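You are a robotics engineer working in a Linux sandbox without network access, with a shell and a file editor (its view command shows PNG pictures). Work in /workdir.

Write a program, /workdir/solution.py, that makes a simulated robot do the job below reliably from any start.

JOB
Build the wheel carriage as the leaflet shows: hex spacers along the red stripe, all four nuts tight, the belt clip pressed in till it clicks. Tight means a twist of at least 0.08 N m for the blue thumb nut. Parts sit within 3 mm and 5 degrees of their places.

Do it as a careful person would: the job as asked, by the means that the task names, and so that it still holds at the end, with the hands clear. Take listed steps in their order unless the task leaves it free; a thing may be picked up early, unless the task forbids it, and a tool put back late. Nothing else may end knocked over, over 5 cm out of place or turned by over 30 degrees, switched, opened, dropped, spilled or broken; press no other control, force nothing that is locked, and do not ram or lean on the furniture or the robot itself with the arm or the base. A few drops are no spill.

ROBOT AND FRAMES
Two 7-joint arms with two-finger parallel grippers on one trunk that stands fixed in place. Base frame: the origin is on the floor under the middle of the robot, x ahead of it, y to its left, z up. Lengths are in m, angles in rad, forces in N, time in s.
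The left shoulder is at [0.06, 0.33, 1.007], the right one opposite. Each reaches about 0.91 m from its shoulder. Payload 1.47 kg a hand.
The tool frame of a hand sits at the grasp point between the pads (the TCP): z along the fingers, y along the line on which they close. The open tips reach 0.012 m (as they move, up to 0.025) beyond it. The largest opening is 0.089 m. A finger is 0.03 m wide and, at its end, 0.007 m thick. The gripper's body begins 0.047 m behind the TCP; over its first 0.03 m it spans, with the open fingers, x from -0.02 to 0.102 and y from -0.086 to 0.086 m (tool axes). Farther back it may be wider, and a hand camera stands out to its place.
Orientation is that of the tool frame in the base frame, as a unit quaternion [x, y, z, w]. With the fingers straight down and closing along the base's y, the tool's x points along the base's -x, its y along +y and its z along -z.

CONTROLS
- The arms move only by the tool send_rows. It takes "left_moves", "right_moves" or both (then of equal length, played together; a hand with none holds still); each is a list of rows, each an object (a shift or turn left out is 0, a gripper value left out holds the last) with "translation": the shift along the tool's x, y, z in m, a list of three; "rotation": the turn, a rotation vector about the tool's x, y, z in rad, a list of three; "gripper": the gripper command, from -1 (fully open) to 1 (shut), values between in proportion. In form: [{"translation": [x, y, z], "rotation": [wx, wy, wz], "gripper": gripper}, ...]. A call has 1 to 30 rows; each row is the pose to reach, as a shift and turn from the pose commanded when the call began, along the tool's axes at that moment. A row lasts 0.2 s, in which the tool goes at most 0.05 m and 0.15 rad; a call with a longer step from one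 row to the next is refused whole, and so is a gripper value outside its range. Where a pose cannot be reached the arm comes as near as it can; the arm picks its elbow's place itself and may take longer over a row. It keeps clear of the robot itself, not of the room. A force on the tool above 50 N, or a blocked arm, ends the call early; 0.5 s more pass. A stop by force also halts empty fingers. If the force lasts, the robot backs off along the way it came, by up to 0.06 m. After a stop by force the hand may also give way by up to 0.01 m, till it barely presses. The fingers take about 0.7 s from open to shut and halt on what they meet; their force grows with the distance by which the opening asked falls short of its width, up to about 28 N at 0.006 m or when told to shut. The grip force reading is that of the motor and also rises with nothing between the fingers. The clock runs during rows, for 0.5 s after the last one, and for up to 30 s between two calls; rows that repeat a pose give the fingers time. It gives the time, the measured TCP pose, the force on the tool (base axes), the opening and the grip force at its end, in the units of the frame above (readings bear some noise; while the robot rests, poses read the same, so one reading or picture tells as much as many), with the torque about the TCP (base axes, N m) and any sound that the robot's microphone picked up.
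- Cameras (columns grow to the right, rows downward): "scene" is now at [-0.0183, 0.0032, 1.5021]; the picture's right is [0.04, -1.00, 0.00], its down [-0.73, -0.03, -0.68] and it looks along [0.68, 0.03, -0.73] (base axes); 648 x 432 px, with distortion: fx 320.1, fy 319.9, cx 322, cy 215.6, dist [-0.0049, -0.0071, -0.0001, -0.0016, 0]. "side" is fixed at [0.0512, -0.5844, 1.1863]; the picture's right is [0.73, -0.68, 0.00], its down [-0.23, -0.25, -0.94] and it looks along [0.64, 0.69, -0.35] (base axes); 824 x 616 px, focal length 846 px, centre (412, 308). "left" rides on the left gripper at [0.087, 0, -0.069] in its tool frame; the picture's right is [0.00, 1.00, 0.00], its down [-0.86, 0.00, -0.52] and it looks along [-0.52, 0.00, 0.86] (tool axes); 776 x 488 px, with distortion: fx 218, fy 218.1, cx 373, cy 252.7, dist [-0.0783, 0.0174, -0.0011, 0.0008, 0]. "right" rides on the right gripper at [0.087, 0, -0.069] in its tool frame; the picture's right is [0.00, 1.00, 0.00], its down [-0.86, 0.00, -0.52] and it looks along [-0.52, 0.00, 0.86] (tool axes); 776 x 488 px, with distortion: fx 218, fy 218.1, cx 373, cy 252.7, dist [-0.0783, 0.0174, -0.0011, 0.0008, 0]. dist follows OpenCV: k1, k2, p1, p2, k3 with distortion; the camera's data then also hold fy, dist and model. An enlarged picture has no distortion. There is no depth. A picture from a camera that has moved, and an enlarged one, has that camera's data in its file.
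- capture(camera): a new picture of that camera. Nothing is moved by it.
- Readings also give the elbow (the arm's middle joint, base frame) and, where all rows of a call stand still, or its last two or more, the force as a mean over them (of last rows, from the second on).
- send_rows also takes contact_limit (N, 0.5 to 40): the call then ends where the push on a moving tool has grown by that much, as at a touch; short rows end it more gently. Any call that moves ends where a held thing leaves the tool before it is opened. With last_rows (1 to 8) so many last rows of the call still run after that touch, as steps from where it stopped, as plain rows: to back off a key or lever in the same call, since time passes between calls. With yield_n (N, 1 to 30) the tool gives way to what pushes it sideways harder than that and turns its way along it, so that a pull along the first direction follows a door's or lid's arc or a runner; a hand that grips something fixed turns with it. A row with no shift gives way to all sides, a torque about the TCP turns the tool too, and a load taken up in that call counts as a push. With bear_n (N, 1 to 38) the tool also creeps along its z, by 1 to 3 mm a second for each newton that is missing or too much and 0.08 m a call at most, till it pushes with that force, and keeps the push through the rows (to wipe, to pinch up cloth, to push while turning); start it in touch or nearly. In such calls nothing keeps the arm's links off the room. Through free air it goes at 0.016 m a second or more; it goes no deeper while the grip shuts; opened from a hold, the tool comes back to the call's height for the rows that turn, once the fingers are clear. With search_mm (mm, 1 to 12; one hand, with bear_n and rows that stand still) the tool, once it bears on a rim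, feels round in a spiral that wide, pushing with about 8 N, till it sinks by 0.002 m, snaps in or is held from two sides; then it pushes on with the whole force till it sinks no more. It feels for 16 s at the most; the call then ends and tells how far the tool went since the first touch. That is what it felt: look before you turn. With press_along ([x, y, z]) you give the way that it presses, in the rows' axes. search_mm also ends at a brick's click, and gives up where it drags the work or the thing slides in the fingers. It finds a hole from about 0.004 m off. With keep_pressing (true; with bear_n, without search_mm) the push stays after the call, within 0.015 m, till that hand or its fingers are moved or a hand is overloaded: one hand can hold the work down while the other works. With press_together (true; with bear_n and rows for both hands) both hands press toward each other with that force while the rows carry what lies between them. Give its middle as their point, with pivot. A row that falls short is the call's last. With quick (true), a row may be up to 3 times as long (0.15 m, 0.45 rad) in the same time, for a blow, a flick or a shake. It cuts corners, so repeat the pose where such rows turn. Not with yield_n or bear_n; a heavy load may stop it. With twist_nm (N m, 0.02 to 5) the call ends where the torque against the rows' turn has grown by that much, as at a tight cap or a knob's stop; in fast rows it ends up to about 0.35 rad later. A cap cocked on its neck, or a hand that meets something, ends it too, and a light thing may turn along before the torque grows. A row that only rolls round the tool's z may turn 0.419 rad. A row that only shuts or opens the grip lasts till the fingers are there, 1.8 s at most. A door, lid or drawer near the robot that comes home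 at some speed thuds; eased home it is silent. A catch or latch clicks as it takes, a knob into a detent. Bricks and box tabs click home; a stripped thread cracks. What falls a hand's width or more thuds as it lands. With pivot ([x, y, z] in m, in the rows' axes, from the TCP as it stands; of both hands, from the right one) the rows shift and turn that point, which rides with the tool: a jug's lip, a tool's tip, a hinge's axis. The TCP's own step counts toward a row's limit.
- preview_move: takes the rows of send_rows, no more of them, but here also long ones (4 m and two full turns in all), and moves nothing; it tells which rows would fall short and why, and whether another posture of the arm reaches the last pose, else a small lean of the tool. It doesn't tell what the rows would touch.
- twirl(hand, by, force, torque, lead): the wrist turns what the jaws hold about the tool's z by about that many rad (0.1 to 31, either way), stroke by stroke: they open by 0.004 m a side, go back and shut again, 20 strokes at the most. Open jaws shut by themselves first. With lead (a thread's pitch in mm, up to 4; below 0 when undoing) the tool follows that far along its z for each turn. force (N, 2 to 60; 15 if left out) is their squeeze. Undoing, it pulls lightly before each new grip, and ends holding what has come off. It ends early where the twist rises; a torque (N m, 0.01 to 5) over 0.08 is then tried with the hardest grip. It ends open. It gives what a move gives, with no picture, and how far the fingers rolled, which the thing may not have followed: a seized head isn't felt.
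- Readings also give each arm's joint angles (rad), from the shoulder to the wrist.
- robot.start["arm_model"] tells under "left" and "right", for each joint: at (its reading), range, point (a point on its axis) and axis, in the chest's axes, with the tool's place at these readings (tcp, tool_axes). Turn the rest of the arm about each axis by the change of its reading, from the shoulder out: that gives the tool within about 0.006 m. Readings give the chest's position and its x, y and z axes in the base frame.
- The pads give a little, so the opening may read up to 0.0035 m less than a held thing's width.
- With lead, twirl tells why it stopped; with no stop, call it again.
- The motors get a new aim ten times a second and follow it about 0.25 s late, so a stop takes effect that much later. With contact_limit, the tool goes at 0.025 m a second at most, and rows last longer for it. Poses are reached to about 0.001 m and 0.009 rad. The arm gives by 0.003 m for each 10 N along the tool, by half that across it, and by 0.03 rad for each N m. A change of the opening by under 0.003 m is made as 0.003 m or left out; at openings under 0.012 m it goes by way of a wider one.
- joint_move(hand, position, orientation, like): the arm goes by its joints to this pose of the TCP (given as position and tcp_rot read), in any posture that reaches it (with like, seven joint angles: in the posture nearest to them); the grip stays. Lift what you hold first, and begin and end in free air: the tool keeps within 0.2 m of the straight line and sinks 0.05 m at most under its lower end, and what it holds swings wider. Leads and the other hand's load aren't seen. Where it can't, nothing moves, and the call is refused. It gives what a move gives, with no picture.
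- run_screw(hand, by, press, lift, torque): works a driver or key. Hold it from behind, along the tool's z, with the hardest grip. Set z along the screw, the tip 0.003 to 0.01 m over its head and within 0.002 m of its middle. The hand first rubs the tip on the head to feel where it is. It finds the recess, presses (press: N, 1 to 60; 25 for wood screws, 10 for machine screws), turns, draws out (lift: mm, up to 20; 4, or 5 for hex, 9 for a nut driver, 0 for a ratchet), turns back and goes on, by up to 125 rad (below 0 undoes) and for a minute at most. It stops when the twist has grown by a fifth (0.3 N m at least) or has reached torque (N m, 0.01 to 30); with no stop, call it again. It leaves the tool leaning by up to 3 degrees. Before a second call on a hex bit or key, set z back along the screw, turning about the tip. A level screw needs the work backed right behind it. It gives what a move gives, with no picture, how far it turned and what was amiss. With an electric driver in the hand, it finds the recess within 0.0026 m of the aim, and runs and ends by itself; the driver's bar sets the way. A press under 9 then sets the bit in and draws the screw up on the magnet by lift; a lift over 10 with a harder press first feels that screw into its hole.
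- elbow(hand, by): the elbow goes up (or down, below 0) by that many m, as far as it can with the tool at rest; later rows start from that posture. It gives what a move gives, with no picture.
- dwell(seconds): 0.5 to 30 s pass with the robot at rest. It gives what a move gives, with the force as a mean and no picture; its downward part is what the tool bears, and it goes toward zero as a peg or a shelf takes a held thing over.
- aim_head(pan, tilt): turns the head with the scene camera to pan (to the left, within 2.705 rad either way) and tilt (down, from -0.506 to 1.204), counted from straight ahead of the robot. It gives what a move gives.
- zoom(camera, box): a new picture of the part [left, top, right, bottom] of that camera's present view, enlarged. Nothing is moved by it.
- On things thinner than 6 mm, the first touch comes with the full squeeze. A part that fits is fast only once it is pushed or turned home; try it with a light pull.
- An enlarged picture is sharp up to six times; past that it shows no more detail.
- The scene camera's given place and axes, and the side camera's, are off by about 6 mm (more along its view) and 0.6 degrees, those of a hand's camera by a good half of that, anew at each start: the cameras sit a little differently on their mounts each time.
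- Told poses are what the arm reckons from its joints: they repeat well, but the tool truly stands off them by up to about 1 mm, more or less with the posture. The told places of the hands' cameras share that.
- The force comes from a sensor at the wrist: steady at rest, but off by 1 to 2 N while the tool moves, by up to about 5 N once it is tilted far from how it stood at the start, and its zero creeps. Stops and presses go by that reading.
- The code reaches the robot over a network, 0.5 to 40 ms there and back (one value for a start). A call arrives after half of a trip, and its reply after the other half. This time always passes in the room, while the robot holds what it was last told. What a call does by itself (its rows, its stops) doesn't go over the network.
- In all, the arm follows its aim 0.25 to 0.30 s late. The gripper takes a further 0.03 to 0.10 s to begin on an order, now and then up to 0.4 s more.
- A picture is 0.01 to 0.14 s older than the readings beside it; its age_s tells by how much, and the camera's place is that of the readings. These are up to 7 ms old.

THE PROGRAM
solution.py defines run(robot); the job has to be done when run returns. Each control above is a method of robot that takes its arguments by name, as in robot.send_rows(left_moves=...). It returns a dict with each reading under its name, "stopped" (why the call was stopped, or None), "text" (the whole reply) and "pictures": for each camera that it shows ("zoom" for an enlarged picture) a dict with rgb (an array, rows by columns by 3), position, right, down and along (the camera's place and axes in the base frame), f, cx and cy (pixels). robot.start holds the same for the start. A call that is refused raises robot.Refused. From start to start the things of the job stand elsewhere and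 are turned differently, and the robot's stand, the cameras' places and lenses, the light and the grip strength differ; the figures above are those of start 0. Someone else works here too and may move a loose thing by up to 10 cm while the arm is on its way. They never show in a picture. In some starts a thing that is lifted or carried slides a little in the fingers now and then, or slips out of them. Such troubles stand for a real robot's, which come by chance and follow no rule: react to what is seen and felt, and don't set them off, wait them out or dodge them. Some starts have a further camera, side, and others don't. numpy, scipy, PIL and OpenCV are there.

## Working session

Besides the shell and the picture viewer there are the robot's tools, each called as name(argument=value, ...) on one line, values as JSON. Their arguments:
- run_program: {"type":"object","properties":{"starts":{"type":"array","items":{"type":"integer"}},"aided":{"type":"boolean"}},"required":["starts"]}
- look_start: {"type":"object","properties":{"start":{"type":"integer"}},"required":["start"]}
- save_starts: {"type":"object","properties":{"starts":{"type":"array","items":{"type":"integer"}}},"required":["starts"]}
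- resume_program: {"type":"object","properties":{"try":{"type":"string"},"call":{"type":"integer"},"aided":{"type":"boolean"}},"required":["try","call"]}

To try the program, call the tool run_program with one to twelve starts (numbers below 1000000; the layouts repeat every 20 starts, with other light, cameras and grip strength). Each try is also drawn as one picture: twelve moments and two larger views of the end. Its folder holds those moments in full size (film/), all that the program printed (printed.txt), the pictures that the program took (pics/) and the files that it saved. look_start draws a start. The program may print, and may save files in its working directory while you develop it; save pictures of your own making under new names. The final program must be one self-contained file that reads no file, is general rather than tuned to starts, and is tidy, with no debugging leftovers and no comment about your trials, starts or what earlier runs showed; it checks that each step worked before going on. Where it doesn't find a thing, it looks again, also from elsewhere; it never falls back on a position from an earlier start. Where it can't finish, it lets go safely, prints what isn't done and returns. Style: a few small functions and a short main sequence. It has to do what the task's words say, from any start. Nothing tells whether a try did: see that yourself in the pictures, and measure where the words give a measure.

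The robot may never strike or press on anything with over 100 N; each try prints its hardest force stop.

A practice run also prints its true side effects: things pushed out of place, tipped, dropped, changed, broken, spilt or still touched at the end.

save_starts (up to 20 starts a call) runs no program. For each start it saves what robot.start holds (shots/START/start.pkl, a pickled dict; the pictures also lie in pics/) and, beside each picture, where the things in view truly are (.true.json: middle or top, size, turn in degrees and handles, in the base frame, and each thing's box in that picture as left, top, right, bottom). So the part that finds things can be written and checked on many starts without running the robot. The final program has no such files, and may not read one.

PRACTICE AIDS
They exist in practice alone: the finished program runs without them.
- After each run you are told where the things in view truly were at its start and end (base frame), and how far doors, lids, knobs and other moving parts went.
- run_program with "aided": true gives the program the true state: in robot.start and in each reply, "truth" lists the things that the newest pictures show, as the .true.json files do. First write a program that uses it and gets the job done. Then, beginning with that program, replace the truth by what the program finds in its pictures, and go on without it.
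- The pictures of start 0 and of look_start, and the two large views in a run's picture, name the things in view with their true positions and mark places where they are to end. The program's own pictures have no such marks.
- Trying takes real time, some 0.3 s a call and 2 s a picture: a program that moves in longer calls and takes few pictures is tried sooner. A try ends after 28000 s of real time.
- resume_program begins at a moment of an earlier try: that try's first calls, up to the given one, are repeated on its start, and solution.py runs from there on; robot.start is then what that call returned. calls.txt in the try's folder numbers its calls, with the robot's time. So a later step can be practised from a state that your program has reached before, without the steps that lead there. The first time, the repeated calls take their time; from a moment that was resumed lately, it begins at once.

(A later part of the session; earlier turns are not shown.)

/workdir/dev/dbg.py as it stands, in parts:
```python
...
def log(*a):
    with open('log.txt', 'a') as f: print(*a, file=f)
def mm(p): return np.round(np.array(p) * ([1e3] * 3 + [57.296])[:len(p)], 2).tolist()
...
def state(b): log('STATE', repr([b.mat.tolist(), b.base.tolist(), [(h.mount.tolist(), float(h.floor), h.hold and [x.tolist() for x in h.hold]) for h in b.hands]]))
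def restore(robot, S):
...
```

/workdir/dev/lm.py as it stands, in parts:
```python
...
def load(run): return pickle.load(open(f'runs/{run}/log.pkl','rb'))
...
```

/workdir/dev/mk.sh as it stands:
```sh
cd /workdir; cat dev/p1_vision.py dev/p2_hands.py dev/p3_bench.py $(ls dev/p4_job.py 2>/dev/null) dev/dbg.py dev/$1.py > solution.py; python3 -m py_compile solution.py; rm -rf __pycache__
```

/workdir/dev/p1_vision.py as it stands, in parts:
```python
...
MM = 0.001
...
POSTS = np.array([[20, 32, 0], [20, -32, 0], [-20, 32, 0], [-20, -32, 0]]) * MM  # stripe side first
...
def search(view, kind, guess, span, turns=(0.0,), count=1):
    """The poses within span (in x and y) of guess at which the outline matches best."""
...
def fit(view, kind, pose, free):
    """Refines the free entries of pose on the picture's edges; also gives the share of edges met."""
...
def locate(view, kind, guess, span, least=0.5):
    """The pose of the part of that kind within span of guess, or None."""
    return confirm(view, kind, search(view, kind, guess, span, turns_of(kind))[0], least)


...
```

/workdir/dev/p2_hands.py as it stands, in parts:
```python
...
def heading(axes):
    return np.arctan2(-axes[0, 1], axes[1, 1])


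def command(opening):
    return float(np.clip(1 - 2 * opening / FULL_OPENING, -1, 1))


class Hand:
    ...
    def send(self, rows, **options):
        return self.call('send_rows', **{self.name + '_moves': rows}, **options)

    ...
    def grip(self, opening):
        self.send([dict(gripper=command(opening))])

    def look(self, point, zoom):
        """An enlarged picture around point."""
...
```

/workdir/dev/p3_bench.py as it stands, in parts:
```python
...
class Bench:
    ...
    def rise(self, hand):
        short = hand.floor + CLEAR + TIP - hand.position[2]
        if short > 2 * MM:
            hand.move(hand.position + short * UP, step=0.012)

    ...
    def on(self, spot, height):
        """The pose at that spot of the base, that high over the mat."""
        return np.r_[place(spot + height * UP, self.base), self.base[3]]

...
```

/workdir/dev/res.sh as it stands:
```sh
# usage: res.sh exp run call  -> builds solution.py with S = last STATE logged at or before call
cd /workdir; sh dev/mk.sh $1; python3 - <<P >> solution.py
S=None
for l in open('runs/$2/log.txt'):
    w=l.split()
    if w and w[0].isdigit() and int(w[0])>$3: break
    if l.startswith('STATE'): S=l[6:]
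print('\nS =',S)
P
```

```bash
cd /workdir; cut -c1-420 runs/013_start1/log.txt | grep -v STATE
```

```text
1 capture left 
2 capture right 
3 dwell right 0 {'seconds': 0.5} p [561.5, -269.1, 964.3] e [-5.5, 0.1, 0.2] F [0.2, -0.2, 0.3] T [0.02, 0.03, 0.01] w 88.4 0.1 el [0.15, -0.34, 1.29] t 364.1  
== plate
4 send_rows left 13  p [641.1, 140.5, 965.6] e [-0.1, -14.8, 0.3] F [-0.3, 0.0, -1.0] T [-0.01, -0.12, 0.03] w 88.8 0.1 el [0.2, 0.32, 1.27] t 367.3  
5 zoom left 
6 zoom left 
    fit plate [788.73, 157.87, 756.46, -1.63] share 1.00
7 zoom left 
    fit plate [770.0, 158.45, 756.03, -1.6] share 0.40
8 zoom left 
    fit plate [810.01, 177.84, 738.59, -91.6] share 0.44
9 send_rows left 11  p [791.4, 157.9, 847.6] e [-1.5, -9.4, -0.1] F [-0.2, -0.2, -0.8] T [0.02, -0.08, 0.03] w 28.7 0.1 el [0.34, 0.28, 1.08] t 371.8  
10 zoom left 
    fit plate [787.95, 158.5, 756.49, -1.62] share 1.00
11 zoom left 
12 send_rows left 4  p [791.0, 158.9, 846.8] e [-1.8, -9.1, 0.0] F [-0.3, -0.2, -0.8] T [0.02, -0.09, 0.03] w 28.7 0.1 el [0.34, 0.28, 1.08] t 373.6  
13 send_rows left 4  p [790.1, 157.8, 848.2] e [-1.8, -9.1, 0.0] F [0.1, -0.3, -0.8] T [0.04, -0.02, 0.02] w 28.7 0.0 el [0.34, 0.28, 1.09] t 375.0  
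14 send_rows left 28 {'contact_limit': 3} p [790.9, 158.8, 788.1] e [-1.3, -9.2, -0.0] F [0.0, -0.6, -0.7] T [0.08, -0.04, 0.04] w 28.7 0.0 el [0.35, 0.29, 1.07] t 381.1  
15 zoom left 
    fit plate [787.71, 158.35, 756.58, -1.67] share 0.75
16 send_rows left 1  p [790.7, 158.8, 788.4] e [-1.3, -9.1, -0.1] F [-0.1, -0.7, 0.0] T [0.1, -0.03, 0.04] w 18.5 27.8 el [0.35, 0.29, 1.07] t 382.9  
17 zoom left 
    fit plate [787.65, 158.85, 756.76, -1.73] share 0.85
18 send_rows left 11  p [790.6, 157.9, 846.4] e [-1.3, -9.2, -0.0] F [0.0, -0.3, -1.2] T [0.03, -0.04, 0.03] w 18.5 27.6 el [0.34, 0.28, 1.08] t 386.2  
19 send_rows left 13  p [616.4, -16.5, 854.6] e [-0.2, -9.3, 0.1] F [0.0, -0.4, -1.5] T [0.06, -0.05, 0.03] w 18.5 28.5 el [0.27, 0.26, 1.2] t 389.4  
20 zoom left 
    fit posts [613.61, -17.09, 747.78, -1.35] share 0.44
21 zoom left 
    fit plate [613.28, -16.2, 823.06, -0.71] share 0.73
  held drift [-0.2, 0.16, 0.11, -0.03]
22 send_rows left 4  p [616.3, -17.2, 834.5] e [-0.7, -9.3, 0.1] F [-0.3, -0.5, -1.4] T [0.07, -0.08, 0.04] w 18.5 27.6 el [0.28, 0.25, 1.19] t 391.4  
  aim error [-0.43, 0.17, -0.32, 0.17]
23 send_rows left 13 {'contact_limit': 4} p [616.9, -17.5, 818.2] e [-1.2, -9.3, 0.1] F [-0.3, -0.4, -1.3] T [0.05, -0.08, 0.03] w 18.5 28.0 el [0.28, 0.25, 1.19] t 394.4 stopped in row 12 (left hand): the force on the tool changed by as much as was asked; the commanded pose now lies on the row's line, as far along as the tool got {'stopped in row 12 (left hand)': "the force on the tool changed by as much as was aske
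  RESULT plate [0.0, 0.0, 0.0] stopped in row 12 (left hand): the force on the tool changed by as much as was asked; the commanded pose now lies on the row's line, as far along as the tool got [0.17, -0.09, 1.88, -0.28]
24 send_rows left 1  p [617.0, -17.6, 818.5] e [-1.2, -9.3, 0.1] F [-0.3, -0.6, -0.7] T [0.08, -0.07, 0.04] w 26.7 0.1 el [0.28, 0.25, 1.19] t 395.4  
25 send_rows left 7  p [617.0, -18.1, 847.3] e [-1.2, -9.3, 0.1] F [0.1, -0.4, -0.7] T [0.05, -0.02, 0.03] w 26.7 0.0 el [0.28, 0.25, 1.2] t 397.3  
26 zoom left 
    fit plate [614.21, -17.5, 784.27, -1.49] share 0.76
  SEATED [ 0.6142 -0.0175  0.7843 -0.026 ]
== nut
27 send_rows left 15  p [561.1, 231.1, 965.1] e [5.7, -0.1, 0.2] F [0.0, -0.6, -0.9] T [0.1, -0.02, 0.01] w 88.8 0.1 el [0.15, 0.33, 1.29] t 401.4  
28 send_rows right 8  p [641.2, -178.5, 965.0] e [0.1, -14.9, -0.1] F [0.4, -0.2, 0.1] T [0.03, 0.07, 0.02] w 88.4 0.1 el [0.19, -0.33, 1.27] t 403.6  
29 zoom right 
30 zoom right 
    fit nut [678.72, -265.96, 748.0, 0.0] share 0.89
31 zoom right 
    fit nut [683.17, -109.57, 748.0, 0.0] share 0.81
32 zoom right 
    fit nut [680.14, -213.91, 748.0, 0.0] share 0.77
33 zoom right 
    fit nut [681.66, -161.75, 748.0, 0.0] share 0.72
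34 send_rows right 9  p [682.1, -110.1, 848.1] e [-0.1, -0.1, 0.2] F [0.3, -0.3, 0.1] T [0.03, 0.04, 0.01] w 26.4 0.1 el [0.31, -0.3, 1.17] t 406.5  
35 zoom right 
    fit nut [682.85, -109.7, 748.0, 0.0] share 0.64
36 zoom right 
37 send_rows right 4  p [683.1, -110.3, 848.1] e [-0.1, -0.1, 0.2] F [0.4, -0.2, 0.1] T [0.01, 0.06, 0.01] w 26.4 0.0 el [0.31, -0.3, 1.17] t 407.9  
38 send_rows right 4  p [682.9, -109.1, 834.1] e [-0.1, -0.0, -0.3] F [0.2, -0.3, 0.3] T [0.03, 0.03, 0.01] w 26.4 0.0 el [0.31, -0.29, 1.16] t 409.3  
39 send_rows right 27 {'contact_limit': 3} p [682.5, -109.9, 774.7] e [0.3, -0.0, 0.1] F [0.2, -0.2, 0.3] T [0.03, 0.02, 0.02] w 26.4 0.1 el [0.32, -0.3, 1.14] t 415.3  
40 zoom right 
    fit nut [682.77, -109.67, 748.0, 0.0] share 0.69
41 send_rows right 1  p [682.5, -109.9, 774.7] e [0.3, -0.0, 0.1] F [0.2, -0.2, 0.2] T [0.02, 0.02, 0.01] w 15.8 27.8 el [0.32, -0.3, 1.14] t 416.3  
42 zoom right 
    fit nut [682.7, -110.19, 748.0, 0.0] share 0.73
43 send_rows right 13  p [682.8, -109.9, 847.6] e [0.3, -0.0, 0.1] F [0.3, -0.1, -0.1] T [0.02, 0.05, 0.01] w 15.8 27.3 el [0.31, -0.3, 1.17] t 419.5  
44 send_rows right 9  p [634.4, 14.8, 849.5] e [-1.1, 0.1, 0.1] F [0.3, -0.2, 0.0] T [0.02, 0.03, 0.02] w 15.8 27.7 el [0.3, -0.24, 1.16] t 421.8  
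45 zoom right 
    fit posts [614.13, -17.37, 748.32, -1.52] share 0.64
46 zoom right 
    fit nut [634.7, 14.33, 822.8, -1.49] share 0.65
  held drift [0.15, -0.17, 0.0, 0.0]
47 send_rows right 4  p [634.9, 14.3, 830.7] e [-1.1, 0.2, -0.0] F [0.0, -0.1, 0.1] T [0.01, 0.01, 0.01] w 15.8 28.0 el [0.3, -0.24, 1.15] t 423.4  
  aim error [0.18, -0.31, 0.18, 0.03]
48 send_rows right 18 {'contact_limit': 2} p [634.6, 14.6, 821.0] e [-1.1, 0.2, 0.1] F [0.5, 0.0, 0.2] T [0.01, 0.07, 0.03] w 15.8 27.6 el [0.31, -0.24, 1.15] t 427.0 stopped in row 16 (right hand): the force on the tool changed by as much as was asked; the commanded pose now lies on the row's line, as far along as the tool got {'stopped in row 16 (right hand)': "the force on the tool changed by as much as was asked;
  RESULT stopped in row 16 (right hand): the force on the tool changed by as much as was asked; the commanded pose now lies on the row's line, as far along as the tool got [-0.12, 0.04, 45.98, 0.03]
49 zoom right 
    fit nut [635.06, 14.13, 794.3, -1.49] share 0.69
50 twirl right 0 {'by': 25, 'lead': 0.8, 'force': 15} p [635.7, 15.9, 819.0] e [48.0, -0.7, -0.6] F [0.4, -0.1, -0.1] T [0.0, 0.05, 0.01] w 24.8 0.0 el [0.26, -0.16, 1.16] t 488.4  {'fingers rolled': 21.118, 'strokes': 7}
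time_s: 488.4
left_position: [0.5612, 0.231, 0.9651]
left_tcp_rot: [-0.05, 0.999, 0.002, 0.001]
left_contact_force: [-0.5, -0.8, -0.6]
left_mean force: [-0.55, -0.78, -0.71]
left_torque: [0.14, -0.09, 0.01]
left_width: 0.0888
left_grip_force: 0.1
left_joint angles: [-0.279, 0.155, 0.506, 1.88, -0.087, 1.126, -2.784]
left_elbow: [0.1542, 0.331, 1.2889]
right_position: [0.6357, 0.0159, 0.819]
right_tcp_rot: [-0.407, 0.914, -0.002, 0.008]
right_contact_force: [0.4, -0.1, -0.1]
right_mean force: [0.44, -0.03, -0.05]
right_torque: [0.0, 0.05, 0.01]
right_width: 0.0248
right_grip_force: 0.0
right_joint angles: [0.787, 0.885, -0.386, 1.22, 0.328, 1.082, 2.684]
right_elbow: [0.256, -0.162, 1.1551]
c
  held [1.79, 1.81, 44.0, 49.17]
51 zoom right 
52 twirl right 0 {'by': 25, 'lead': 0.8, 'force': 15} p [633.7, 16.8, 817.5] e [97.9, 0.0, -1.2] F [0.3, -0.1, -0.1] T [0.0, 0.04, 0.02] w 25.1 0.1 el [0.26, -0.18, 1.16] t 565.4  {'fingers rolled': 17.977, 'strokes': 8}
time_s: 565.4
left_position: [0.5612, 0.231, 0.9651]
left_tcp_rot: [-0.05, 0.999, 0.002, 0.001]
left_contact_force: [-0.3, -0.7, -0.6]
left_mean force: [-0.3, -0.59, -0.72]
left_torque: [0.11, -0.06, 0.01]
left_width: 0.0888
left_grip_force: 0.1
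left_joint angles: [-0.278, 0.155, 0.504, 1.88, -0.087, 1.126, -2.784]
left_elbow: [0.1542, 0.331, 1.2889]
right_position: [0.6337, 0.0168, 0.8175]
right_tcp_rot: [0.754, -0.657, 0.007, -0.008]
right_contact_force: [0.3, -0.1, -0.1]
right_mean force: [0.22, -0.19, -0.05]
right_torque: [0.0, 0.04, 0.02]
right_width: 0.0251
right_grip_force: 0.1
right_joint angles: [0.682, 0.852, -0.211, 1.241, 0.173, 1.047, 1.892]
right_elbow: [0.264, -0.178, 1.1609]

  held [-0.24, 3.21, 42.5, 99.04]
53 zoom right 
54 twirl right 0 {'by': 25, 'lead': 0.8, 'force': 15} p [629.7, 17.8, 817.8] e [-135.8, 1.3, 0.4] F [0.4, -0.1, 0.0] T [0.01, 0.05, 0.03] w 24.1 0.1 el [0.29, -0.22, 1.17] t 637.0 it turns too hard, or the strokes slip, at about 0.29 N m {'fingers rolled': 12.078, 'strokes': 9}
time_s: 637.0
left_position: [0.5612, 0.231, 0.9651]
left_tcp_rot: [-0.05, 0.999, 0.002, 0.001]
left_contact_force: [-0.3, -0.8, -0.9]
left_mean force: [-0.2, -0.85, -0.77]
left_torque: [0.13, -0.06, 0.0]
left_width: 0.0888
left_grip_force: 0.0
left_joint angles: [-0.278, 0.155, 0.504, 1.88, -0.087, 1.126, -2.784]
left_elbow: [0.154, 0.3302, 1.289]
right_position: [0.6297, 0.0178, 0.8178]
right_tcp_rot: [0.926, 0.376, 0.012, -0.001]
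right_contact_force: [0.4, -0.1, 0.0]
right_mean force: [0.36, -0.06, -0.12]
right_torque: [0.01, 0.05, 0.03]
right_width: 0.0241
right_grip_force: 0.1
right_joint angles: [0.415, 0.833, 0.201, 1.272, -0.175, 1.03, -0.133]
right_elbow: [0.2858, -0.2192, 1.1659]
c
  held [-5.31, 4.12, 42.78, -134.63]
55 zoom right 
```

View /workdir/runs/013_start1/film.png

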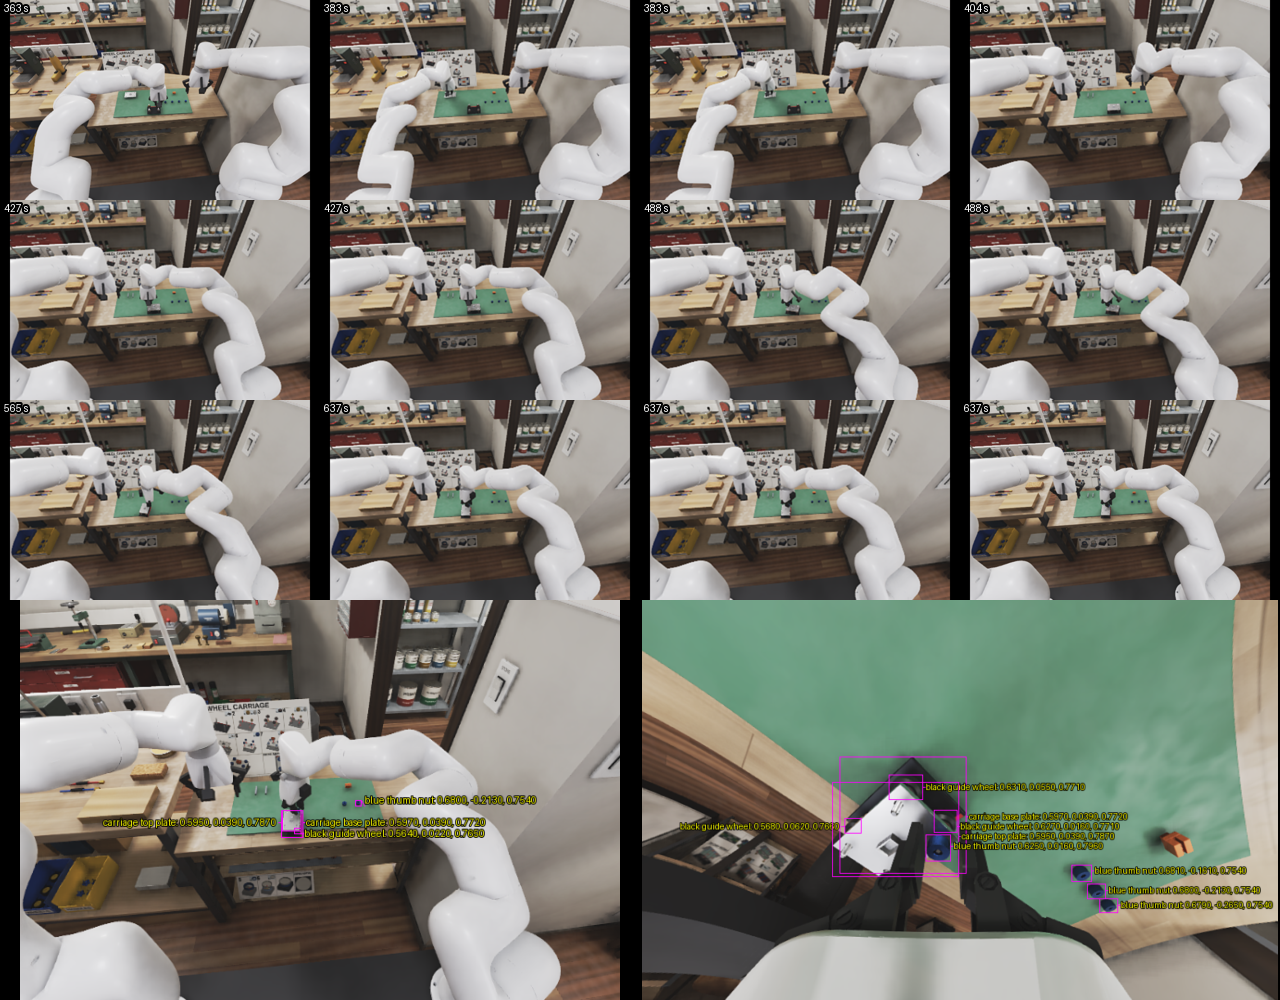

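```bash
cd /workdir; python3 dev/lm.py 013_start1 2 0.8 42 45 49 51 53 55; tail -12 runs/013_start1/calls.txt
```

```text
374 421.8 s send_rows
375 421.9 s zoom
376 422.0 s zoom
377 423.4 s send_rows
378 427.0 s send_rows
379 427.1 s zoom
380 488.4 s twirl
381 488.5 s zoom
382 565.4 s twirl
383 565.4 s zoom
384 637.0 s twirl
385 637.0 s zoom
```

View /workdir/dev/m.png

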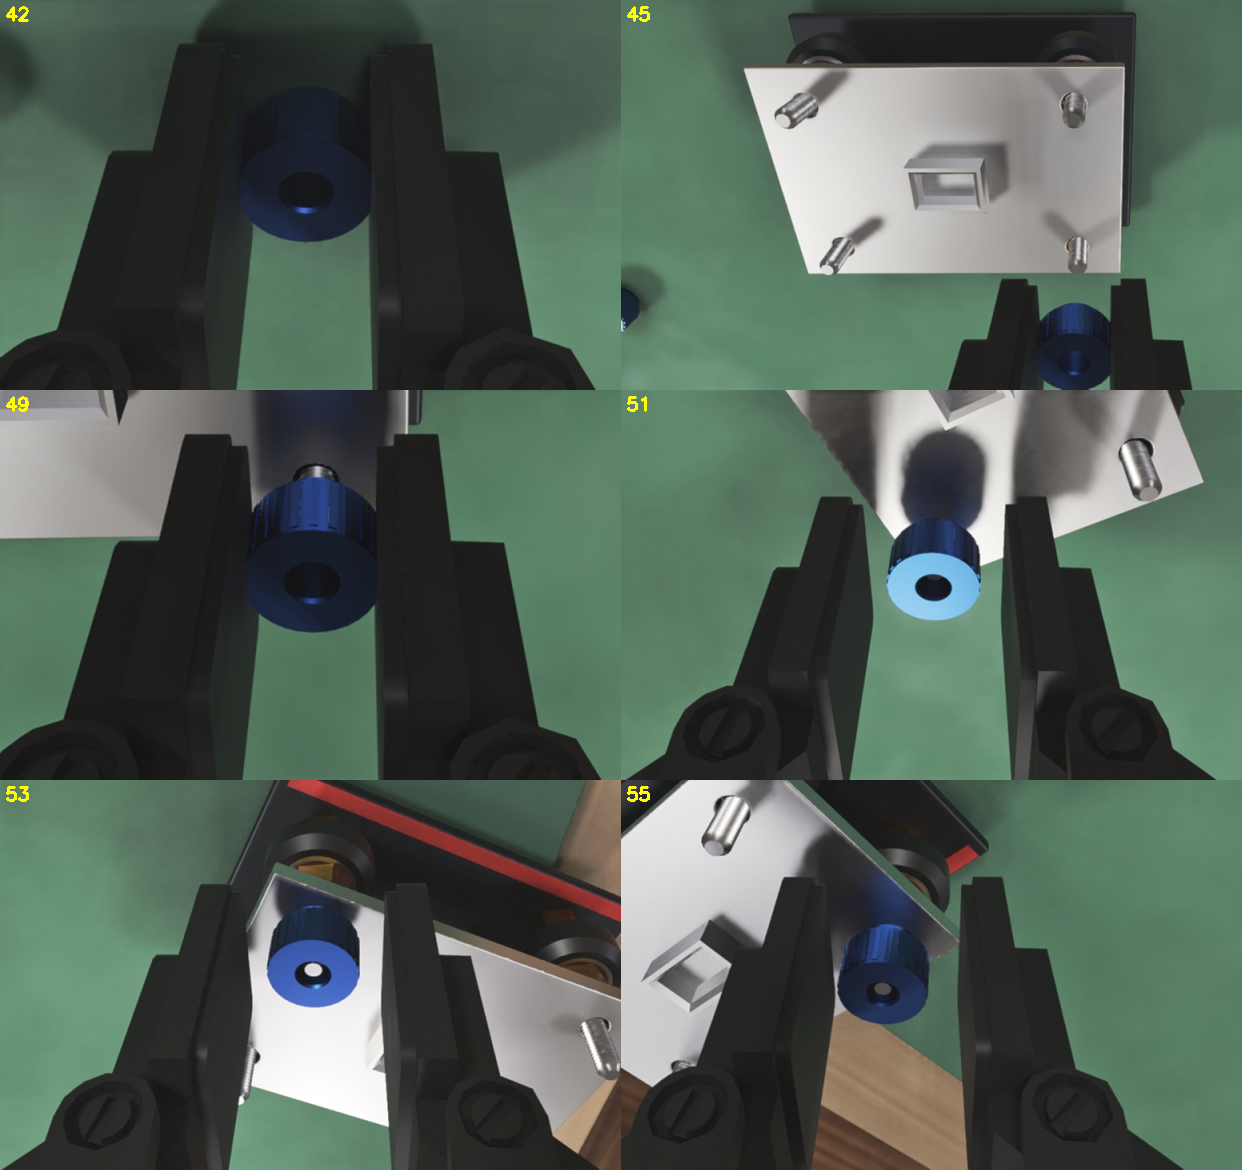

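```bash
cd /workdir; cat > dev/e6.py <<'E'
def run(robot):
    robot, b = restore(robot, S)
    try:
        h = b.right
        log([k for k in robot.start if 'allow' in k], robot.start['arm_model']['right'])
        def room(): return h.readings["right joints allow a turn about the tool's z of"] if "right joints allow a turn about the tool's z of" in h.readings else None
        def roll(angle, step, **o):
            n = int(abs(angle) / step) + 1
            r = h.send([dict(rotation=[0, 0, angle * min(i, n) / n]) for i in range(1, n + 3)], **o)
            log('   J', r['right_joint angles'], room(), r.get('right_mean force'), '|', r['text'][r['text'].find('chest axes'):][-400:].replace('\n', ' ; '))
            return r
        tight = 0
        for i in range(14):
            j7 = h.readings['right_joint angles'][6]
            log('stroke', i, j7, room())
            r = roll(2.6 - j7 if i or j7 < 0 else 0.1, 0.3, bear_n=10, twist_nm=0.12)
            log('  held z', mm(h.position - b.on(POSTS[0], 0)[:3]))
            if r['stopped']:
                tight += 1
                if tight == 2: break
            h.grip(24 * MM)
            if i in (0, 3, 6): h.look(b.on(POSTS[0], 0.05)[:3], 3)
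            roll(-2.6 - h.readings['right_joint angles'][6], 0.4)
            h.grip(0)
        h.grip(24 * MM)
        roll(2.6 - h.readings['right_joint angles'][6], 0.4)
        b.rise(h)
        h.look(b.on(POSTS[0], 0.05)[:3], 3)
    except Exception:
        log(_tb.format_exc()); print(_tb.format_exc()[-600:])
E
sh dev/res.sh e6 013_start1 49; python3 - <<'E'
import pickle
s=pickle.load(open('/workdir/shots/1/start.pkl','rb'))
print([k for k in s]); print([ (j['at'],j['range']) for j in s['arm_model']['right']['joints']] if 'joints' in s['arm_model']['right'] else s['arm_model']['right'])
E
grep -h "joints allow" runs/*/printed.txt runs/*/log.txt | head -3 | cut -c1-600
```

```text
['stopped', 'text', 'time_s', 'left_position', 'left_tcp_rot', 'left_contact_force', 'left_torque', 'left_width', 'left_grip_force', 'left_joint angles', 'left_elbow', 'right_position', 'right_tcp_rot', 'right_contact_force', 'right_torque', 'right_width', 'right_grip_force', 'right_joint angles', 'right_elbow', 'chest position', 'chest axes', 'head pan, tilt', 'pictures', 'arm_model']
{'at': [1.65719, -0.75608, -0.97738, 1.93173, -0.60842, 1.6736, -2.37784], 'range': [[-3.05433, 3.05433], [-2.02458, 2.05949], [-3.05433, 3.05433], [-0.05236, 3.15905], [-3.05433, 3.05433], [-1.65806, 3.10669], [-3.05433, 3.05433]], 'point': [[0.06, -0.33, 0.0], [0.06, -0.33, 0.0], [0.0773, -0.5303, 0.2132], [0.1189, -0.5053, 0.2333], [0.3911, -0.3063, 0.3315], [0.3911, -0.3063, 0.3315], [0.4459, -0.2538, 0.2344]], 'axis': [[0.0, 0.0, 1.0], [-0.9963, -0.0862, 0.0], [0.0592, -0.6836, 0.7275], [-0.6091, 0.5527, 0.5688], [0.719, 0.6875, 0.1019], [-0.6911, 0.7228, 0.0003], [-0.0007, -0.0003, -1.0]], 'slides': [False, False, False, False, False, False, False], 'tcp': [0.4458, -0.2539, 0.0846], 'tool_axes': [[-1.0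, 0.0007, 0.0007], [0.0007, 1.0, -0.0003], [-0.0007, -0.0003, -1.0]]}
left joints allow a turn about the tool's z of: [0.175, -6.283]
left joints allow a turn about the tool's z of: [0.175, -5.934]
left joints allow a turn about the tool's z of: [0.175, -6.109]
```

resume_program(try="013_start1", call=379)

```text
start 1: the program ran to its end; ended at 455 s after 17 calls; force stops 0; side effects: none; picture: runs/014_start1/film.png
truly, at the start (base frame, m): carriage base plate middle [0.729, -0.015, 0.774], turned -91.0 degrees; round spacer middle [0.617, 0.082, 0.752], turned -91.0 degrees; round spacer middle [0.619, 0.174, 0.752], turned -91.0 degrees; black guide wheel middle [0.617, -0.103, 0.753], turned -91.0 degrees; round spacer middle [0.618, 0.128, 0.752], turned -91.0 degrees; round spacer middle [0.62, 0.22, 0.752], turned -91.0 degrees; black guide wheel middle [0.616, -0.158, 0.753], turned -91.0 degrees; brass hex spacer middle [0.672, 0.081, 0.752], turned -91.0 degrees; brass hex spacer middle [0.674, 0.173, 0.752], turned -91.0 degrees; black guide wheel middle [0.615, -0.213, 0.753], turned -91.0 degrees; brass hex spacer middle [0.673, 0.127, 0.752], turned -91.0 degrees; brass hex spacer middle [0.675, 0.219, 0.752], turned -91.0 degrees; black guide wheel middle [0.613, -0.268, 0.753], turned -91.0 degrees; carriage top plate middle [0.788, 0.158, 0.762], turned -91.0 degrees; blue thumb nut middle [0.682, -0.109, 0.754], turned -91.0 degrees; blue thumb nut middle [0.681, -0.161, 0.754], turned -91.0 degrees
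truly, at the end (base frame, m): carriage base plate middle [0.606, -0.002, 0.774], turned -117.0 degrees; round spacer middle [0.602, 0.036, 0.78], turned -120.0 degrees; black guide wheel middle [0.638, 0.017, 0.77], turned -121.0 degrees; round spacer middle [0.573, -0.022, 0.78], turned -120.0 degrees; black guide wheel middle [0.608, -0.04, 0.77], turned -119.0 degrees; brass hex spacer middle [0.638, 0.017, 0.78], turned -118.0 degrees; black guide wheel middle [0.602, 0.036, 0.77], turned -120.0 degrees; brass hex spacer middle [0.608, -0.04, 0.76], turned -116.0 degrees; brass hex spacer middle [0.608, -0.04, 0.78], turned -119.0 degrees; black guide wheel middle [0.573, -0.022, 0.77], turned -30.0 degrees; carriage top plate middle [0.605, -0.002, 0.79], turned -118.0 degrees; blue thumb nut middle [0.638, 0.017, 0.799], turned 98.0 degrees; blue thumb nut middle [0.681, -0.161, 0.754], turned -91.0 degrees; blue thumb nut middle [0.68, -0.213, 0.754], turned -91.0 degrees; orange belt clip middle [0.775, -0.191, 0.757], turned -91.0 degrees; carriage kit board middle [0.709, -0.015, 0.748], turned -91.0 degrees
```

```bash
cd /workdir; cut -c1-520 runs/014_start1/log.txt | grep -v STATE | tail -n +5; python3 dev/lm.py 014_start1 2 0.8 $(grep "zoom" runs/014_start1/log.txt | cut -d' ' -f1)
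```

```text
stroke 0 -2.388 None
4 send_rows right 19 {'bear_n': 10, 'twist_nm': 0.12} p [636.0, 15.1, 819.3] e [73.2, -0.4, -0.0] F [-1.8, -1.4, 9.2] T [-0.03, 0.12, 0.01] w 15.8 27.9 el [0.26, -0.16, 1.15] t 432.5  
   J [0.791, 0.899, -0.408, 1.197, 0.36, 1.108, 2.229] [0.873, -5.76] [-1.92, -1.4, 9.13] | chest axes: [[1.0, 0.0, 0.0002], [0.0, 1.0, 0.0], [-0.0002, 0.0, 1.0]] ; head pan, tilt: [-0.093, 0.805]
  held z [1.04, 1.01, 70.98]
5 send_rows right 1  p [635.8, 15.1, 819.5] e [73.2, -0.5, -0.1] F [0.5, -0.2, 0.1] T [0.03, 0.07, 0.01] w 23.8 0.1 el [0.26, -0.16, 1.15] t 433.9  
6 zoom right 
7 send_rows right 15  p [634.0, 15.1, 813.8] e [-9.9, 0.2, 0.2] F [-1.8, 0.0, 7.5] T [-0.11, 0.07, -0.02] w 24.1 0.1 el [0.31, -0.24, 1.15] t 437.5  
   J [0.239, 0.923, 0.49, 1.199, -0.426, 1.119, -2.222] [5.76, -0.873] [-1.86, 0.11, 7.34] | chest axes: [[1.0, 0.0, 0.0002], [0.0, 1.0, 0.0], [-0.0002, 0.0, 1.0]] ; head pan, tilt: [-0.093, 0.805]
8 send_rows right 1  p [634.8, 14.3, 813.9] e [-9.8, 0.2, 0.1] F [-1.2, -0.6, 7.4] T [-0.05, 0.09, 0.04] w 15.2 28.1 el [0.31, -0.24, 1.15] t 438.6  
stroke 1 -2.227 [5.76, -0.873]
9 send_rows right 19 {'bear_n': 10, 'twist_nm': 0.12} p [635.7, 15.5, 813.8] e [-110.2, -0.2, 0.1] F [-0.2, 1.8, 3.8] T [0.0, 0.06, -0.01] w 14.9 28.0 el [0.29, -0.21, 1.15] t 441.5 stopped in row 8 (right hand): the torque grew by the amount asked; the commanded pose is now the measured one {'stopped in row 8 (right hand)': 'the torque grew by the amount asked; the commanded pose is now the measured one'}
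   J [0.429, 0.878, 0.18, 1.197, -0.159, 1.082, -0.6] [4.014, -2.618] None | chest axes: [[1.0, 0.0, 0.0001], [0.0, 1.0, 0.0], [-0.0001, 0.0, 1.0]] ; head pan, tilt: [-0.093, 0.805] ; stopped in row 8 (right hand): the torque grew by the amount asked; the commanded pose is now the measured one
  held z [0.74, 1.41, 65.48]
10 send_rows right 1  p [636.2, 14.3, 813.7] e [-110.0, -0.3, -0.0] F [1.3, 0.3, 3.2] T [0.04, 0.05, 0.0] w 23.8 0.1 el [0.29, -0.21, 1.15] t 442.9  
11 send_rows right 7  p [636.4, 14.4, 813.8] e [3.6, 0.1, -0.3] F [0.5, -0.1, 1.4] T [-0.02, 0.03, 0.02] w 24.1 0.2 el [0.31, -0.25, 1.14] t 444.8  
   J [0.223, 0.944, 0.525, 1.176, -0.468, 1.14, -2.442] [5.934, -0.698] [0.3, -0.17, 1.8] | chest axes: [[1.0, 0.0, 0.0], [0.0, 1.0, 0.0], [0.0, 0.0, 1.0]] ; head pan, tilt: [-0.093, 0.805]
12 send_rows right 1  p [636.5, 14.6, 814.0] e [3.6, 0.0, -0.2] F [0.6, -0.5, 0.3] T [0.06, 0.03, 0.02] w 15.5 28.2 el [0.31, -0.25, 1.14] t 446.0  
stroke 2 -2.442 [5.934, -0.698]
13 send_rows right 19 {'bear_n': 10, 'twist_nm': 0.12} p [637.2, 16.0, 813.7] e [-129.4, -0.2, 0.1] F [0.0, 1.1, 0.5] T [-0.03, 0.07, -0.02] w 15.5 28.3 el [0.29, -0.21, 1.15] t 449.2 stopped in row 9 (right hand): the torque grew by the amount asked; the commanded pose is now the measured one {'stopped in row 9 (right hand)': 'the torque grew by the amount asked; the commanded pose is now the measured one'}
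   J [0.466, 0.881, 0.12, 1.183, -0.106, 1.086, -0.29] [3.665, -2.967] None | chest axes: [[1.0, 0.0, 0.0], [0.0, 1.0, 0.0], [0.0, 0.0, 1.0]] ; head pan, tilt: [-0.093, 0.805] ; stopped in row 9 (right hand): the torque grew by the amount asked; the commanded pose is now the measured one
  held z [2.24, 1.91, 65.38]
14 send_rows right 1  p [637.5, 15.4, 813.7] e [-129.4, -0.2, 0.1] F [0.4, 0.0, 0.1] T [-0.01, 0.05, 0.02] w 24.4 0.1 el [0.29, -0.21, 1.15] t 450.1  
15 send_rows right 10  p [638.2, 15.5, 813.8] e [64.8, 0.1, 0.1] F [0.2, 0.0, -0.1] T [0.0, 0.03, 0.02] w 24.4 0.1 el [0.26, -0.16, 1.15] t 452.7  
   J [0.773, 0.92, -0.387, 1.169, 0.34, 1.117, 2.384] [0.873, -5.934] [0.24, -0.12, 0.41] | chest axes: [[1.0, 0.0, 0.0], [0.0, 1.0, 0.0], [0.0, 0.0, 1.0]] ; head pan, tilt: [-0.093, 0.805]
16 send_rows right 8  p [637.2, 15.3, 847.5] e [65.0, 0.1, 0.1] F [0.3, -0.1, 0.0] T [0.01, 0.03, 0.01] w 24.4 0.0 el [0.26, -0.16, 1.16] t 454.8  
17 zoom right 
```

View /workdir/dev/m.png

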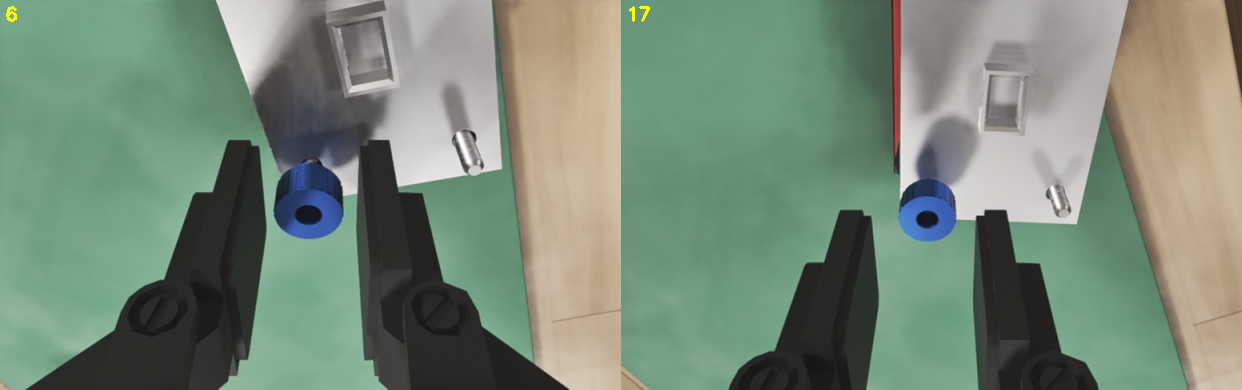

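```bash
cd /workdir; cat > dev/e6.py <<'E'
def run(robot):
    robot, b = restore(robot, S)
    try:
        h = b.right
        home = h.position
        def roll(angle, step, press=0, **o):
            n = int(abs(angle) / step) + 1
            r = h.send([dict(translation=[0, 0, press], rotation=[0, 0, angle * min(max(i, 0), n) / n]) for i in range(-1 if press else 1, n + 3)], **o)
            log('   J7', r['right_joint angles'][6], r.get('right_mean force'), mm(h.position - home))
            return r
        def measure():
            v = h.look(b.on(POSTS[0], 0.05)[:3], 3)
            p = locate(v, 'plate', b.on(np.zeros(3), 0.037), 15 * MM, 0.2)
            g = b.on(POSTS[0], 0.044); g = search(v, 'nut', g, 5 * MM)[0]
            fit(v, 'nut', g, [0, 1, 2])
        for i in range(14):
            log('stroke', i)
            before = heading(h.axes)
            r = roll(5.0, 0.3, 3.5 * MM, twist_nm=0.1)
            turned = (before - heading(h.axes)) % (2 * np.pi)
            if r['stopped']: break
            h.send([dict(translation=[0, 0, -3.5 * MM])] + [dict(translation=[0, 0, -3.5 * MM], gripper=command(22 * MM))] * 3)
            roll(-5.0, 0.4)
            if i in (0, 3, 6): measure()
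            h.grip(0)
        log('turned', turned); state(b)
        h.grip(22 * MM)
        roll(-turned, 0.4)
        measure()
        h.grip(0)
        h.send([dict(translation=[0, 0, 6 * MM])] * 3)
        for i in range(12): roll(0.08, 0.1)
        h.send([dict(translation=[0, 0, -6 * MM])] * 2)
        h.grip(22 * MM)
        measure()
        b.rise(h)
    except Exception:
        log(_tb.format_exc()); print(_tb.format_exc()[-600:])
E
sh dev/res.sh e6 013_start1 49
```

```text
(no output)
```

resume_program(try="013_start1", call=379)

```text
start 1: the program ran to its end; ended at 538 s after 56 calls; force stops 0; side effects: none; picture: runs/015_start1/film.png
truly, at the start (base frame, m): carriage base plate middle [0.729, -0.015, 0.774], turned -91.0 degrees; round spacer middle [0.617, 0.082, 0.752], turned -91.0 degrees; round spacer middle [0.619, 0.174, 0.752], turned -91.0 degrees; black guide wheel middle [0.617, -0.103, 0.753], turned -91.0 degrees; round spacer middle [0.618, 0.128, 0.752], turned -91.0 degrees; round spacer middle [0.62, 0.22, 0.752], turned -91.0 degrees; black guide wheel middle [0.616, -0.158, 0.753], turned -91.0 degrees; brass hex spacer middle [0.672, 0.081, 0.752], turned -91.0 degrees; brass hex spacer middle [0.674, 0.173, 0.752], turned -91.0 degrees; black guide wheel middle [0.615, -0.213, 0.753], turned -91.0 degrees; brass hex spacer middle [0.673, 0.127, 0.752], turned -91.0 degrees; brass hex spacer middle [0.675, 0.219, 0.752], turned -91.0 degrees; black guide wheel middle [0.613, -0.268, 0.753], turned -91.0 degrees; carriage top plate middle [0.788, 0.158, 0.762], turned -91.0 degrees; blue thumb nut middle [0.682, -0.109, 0.754], turned -91.0 degrees; blue thumb nut middle [0.681, -0.161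, 0.754], turned -91.0 degrees
truly, at the end (base frame, m): carriage base plate middle [0.601, 0.005, 0.774], turned -133.0 degrees; round spacer middle [0.609, 0.042, 0.78], turned -136.0 degrees; black guide wheel middle [0.638, 0.015, 0.77], turned -136.0 degrees; round spacer middle [0.565, -0.005, 0.76], turned -135.0 degrees; round spacer middle [0.565, -0.005, 0.78], turned -135.0 degrees; black guide wheel middle [0.609, 0.042, 0.77], turned -136.0 degrees; black guide wheel middle [0.565, -0.005, 0.77], turned -45.0 degrees; carriage top plate middle [0.602, 0.005, 0.79], turned -133.0 degrees; blue thumb nut middle [0.638, 0.015, 0.796], turned -130.0 degrees; blue thumb nut middle [0.681, -0.161, 0.754], turned -91.0 degrees; blue thumb nut middle [0.68, -0.213, 0.754], turned -91.0 degrees; blue thumb nut middle [0.679, -0.265, 0.754], turned -91.0 degrees; orange belt clip middle [0.775, -0.191, 0.757], turned -91.0 degrees; carriage kit board middle [0.709, -0.015, 0.748], turned -91.0 degrees; carriage leaflet middle [0.984, 0.151, 0.873], turned -89.0 degrees; oak board middle [0.65, 0.59, 0.865], turned -90.0 degrees
```

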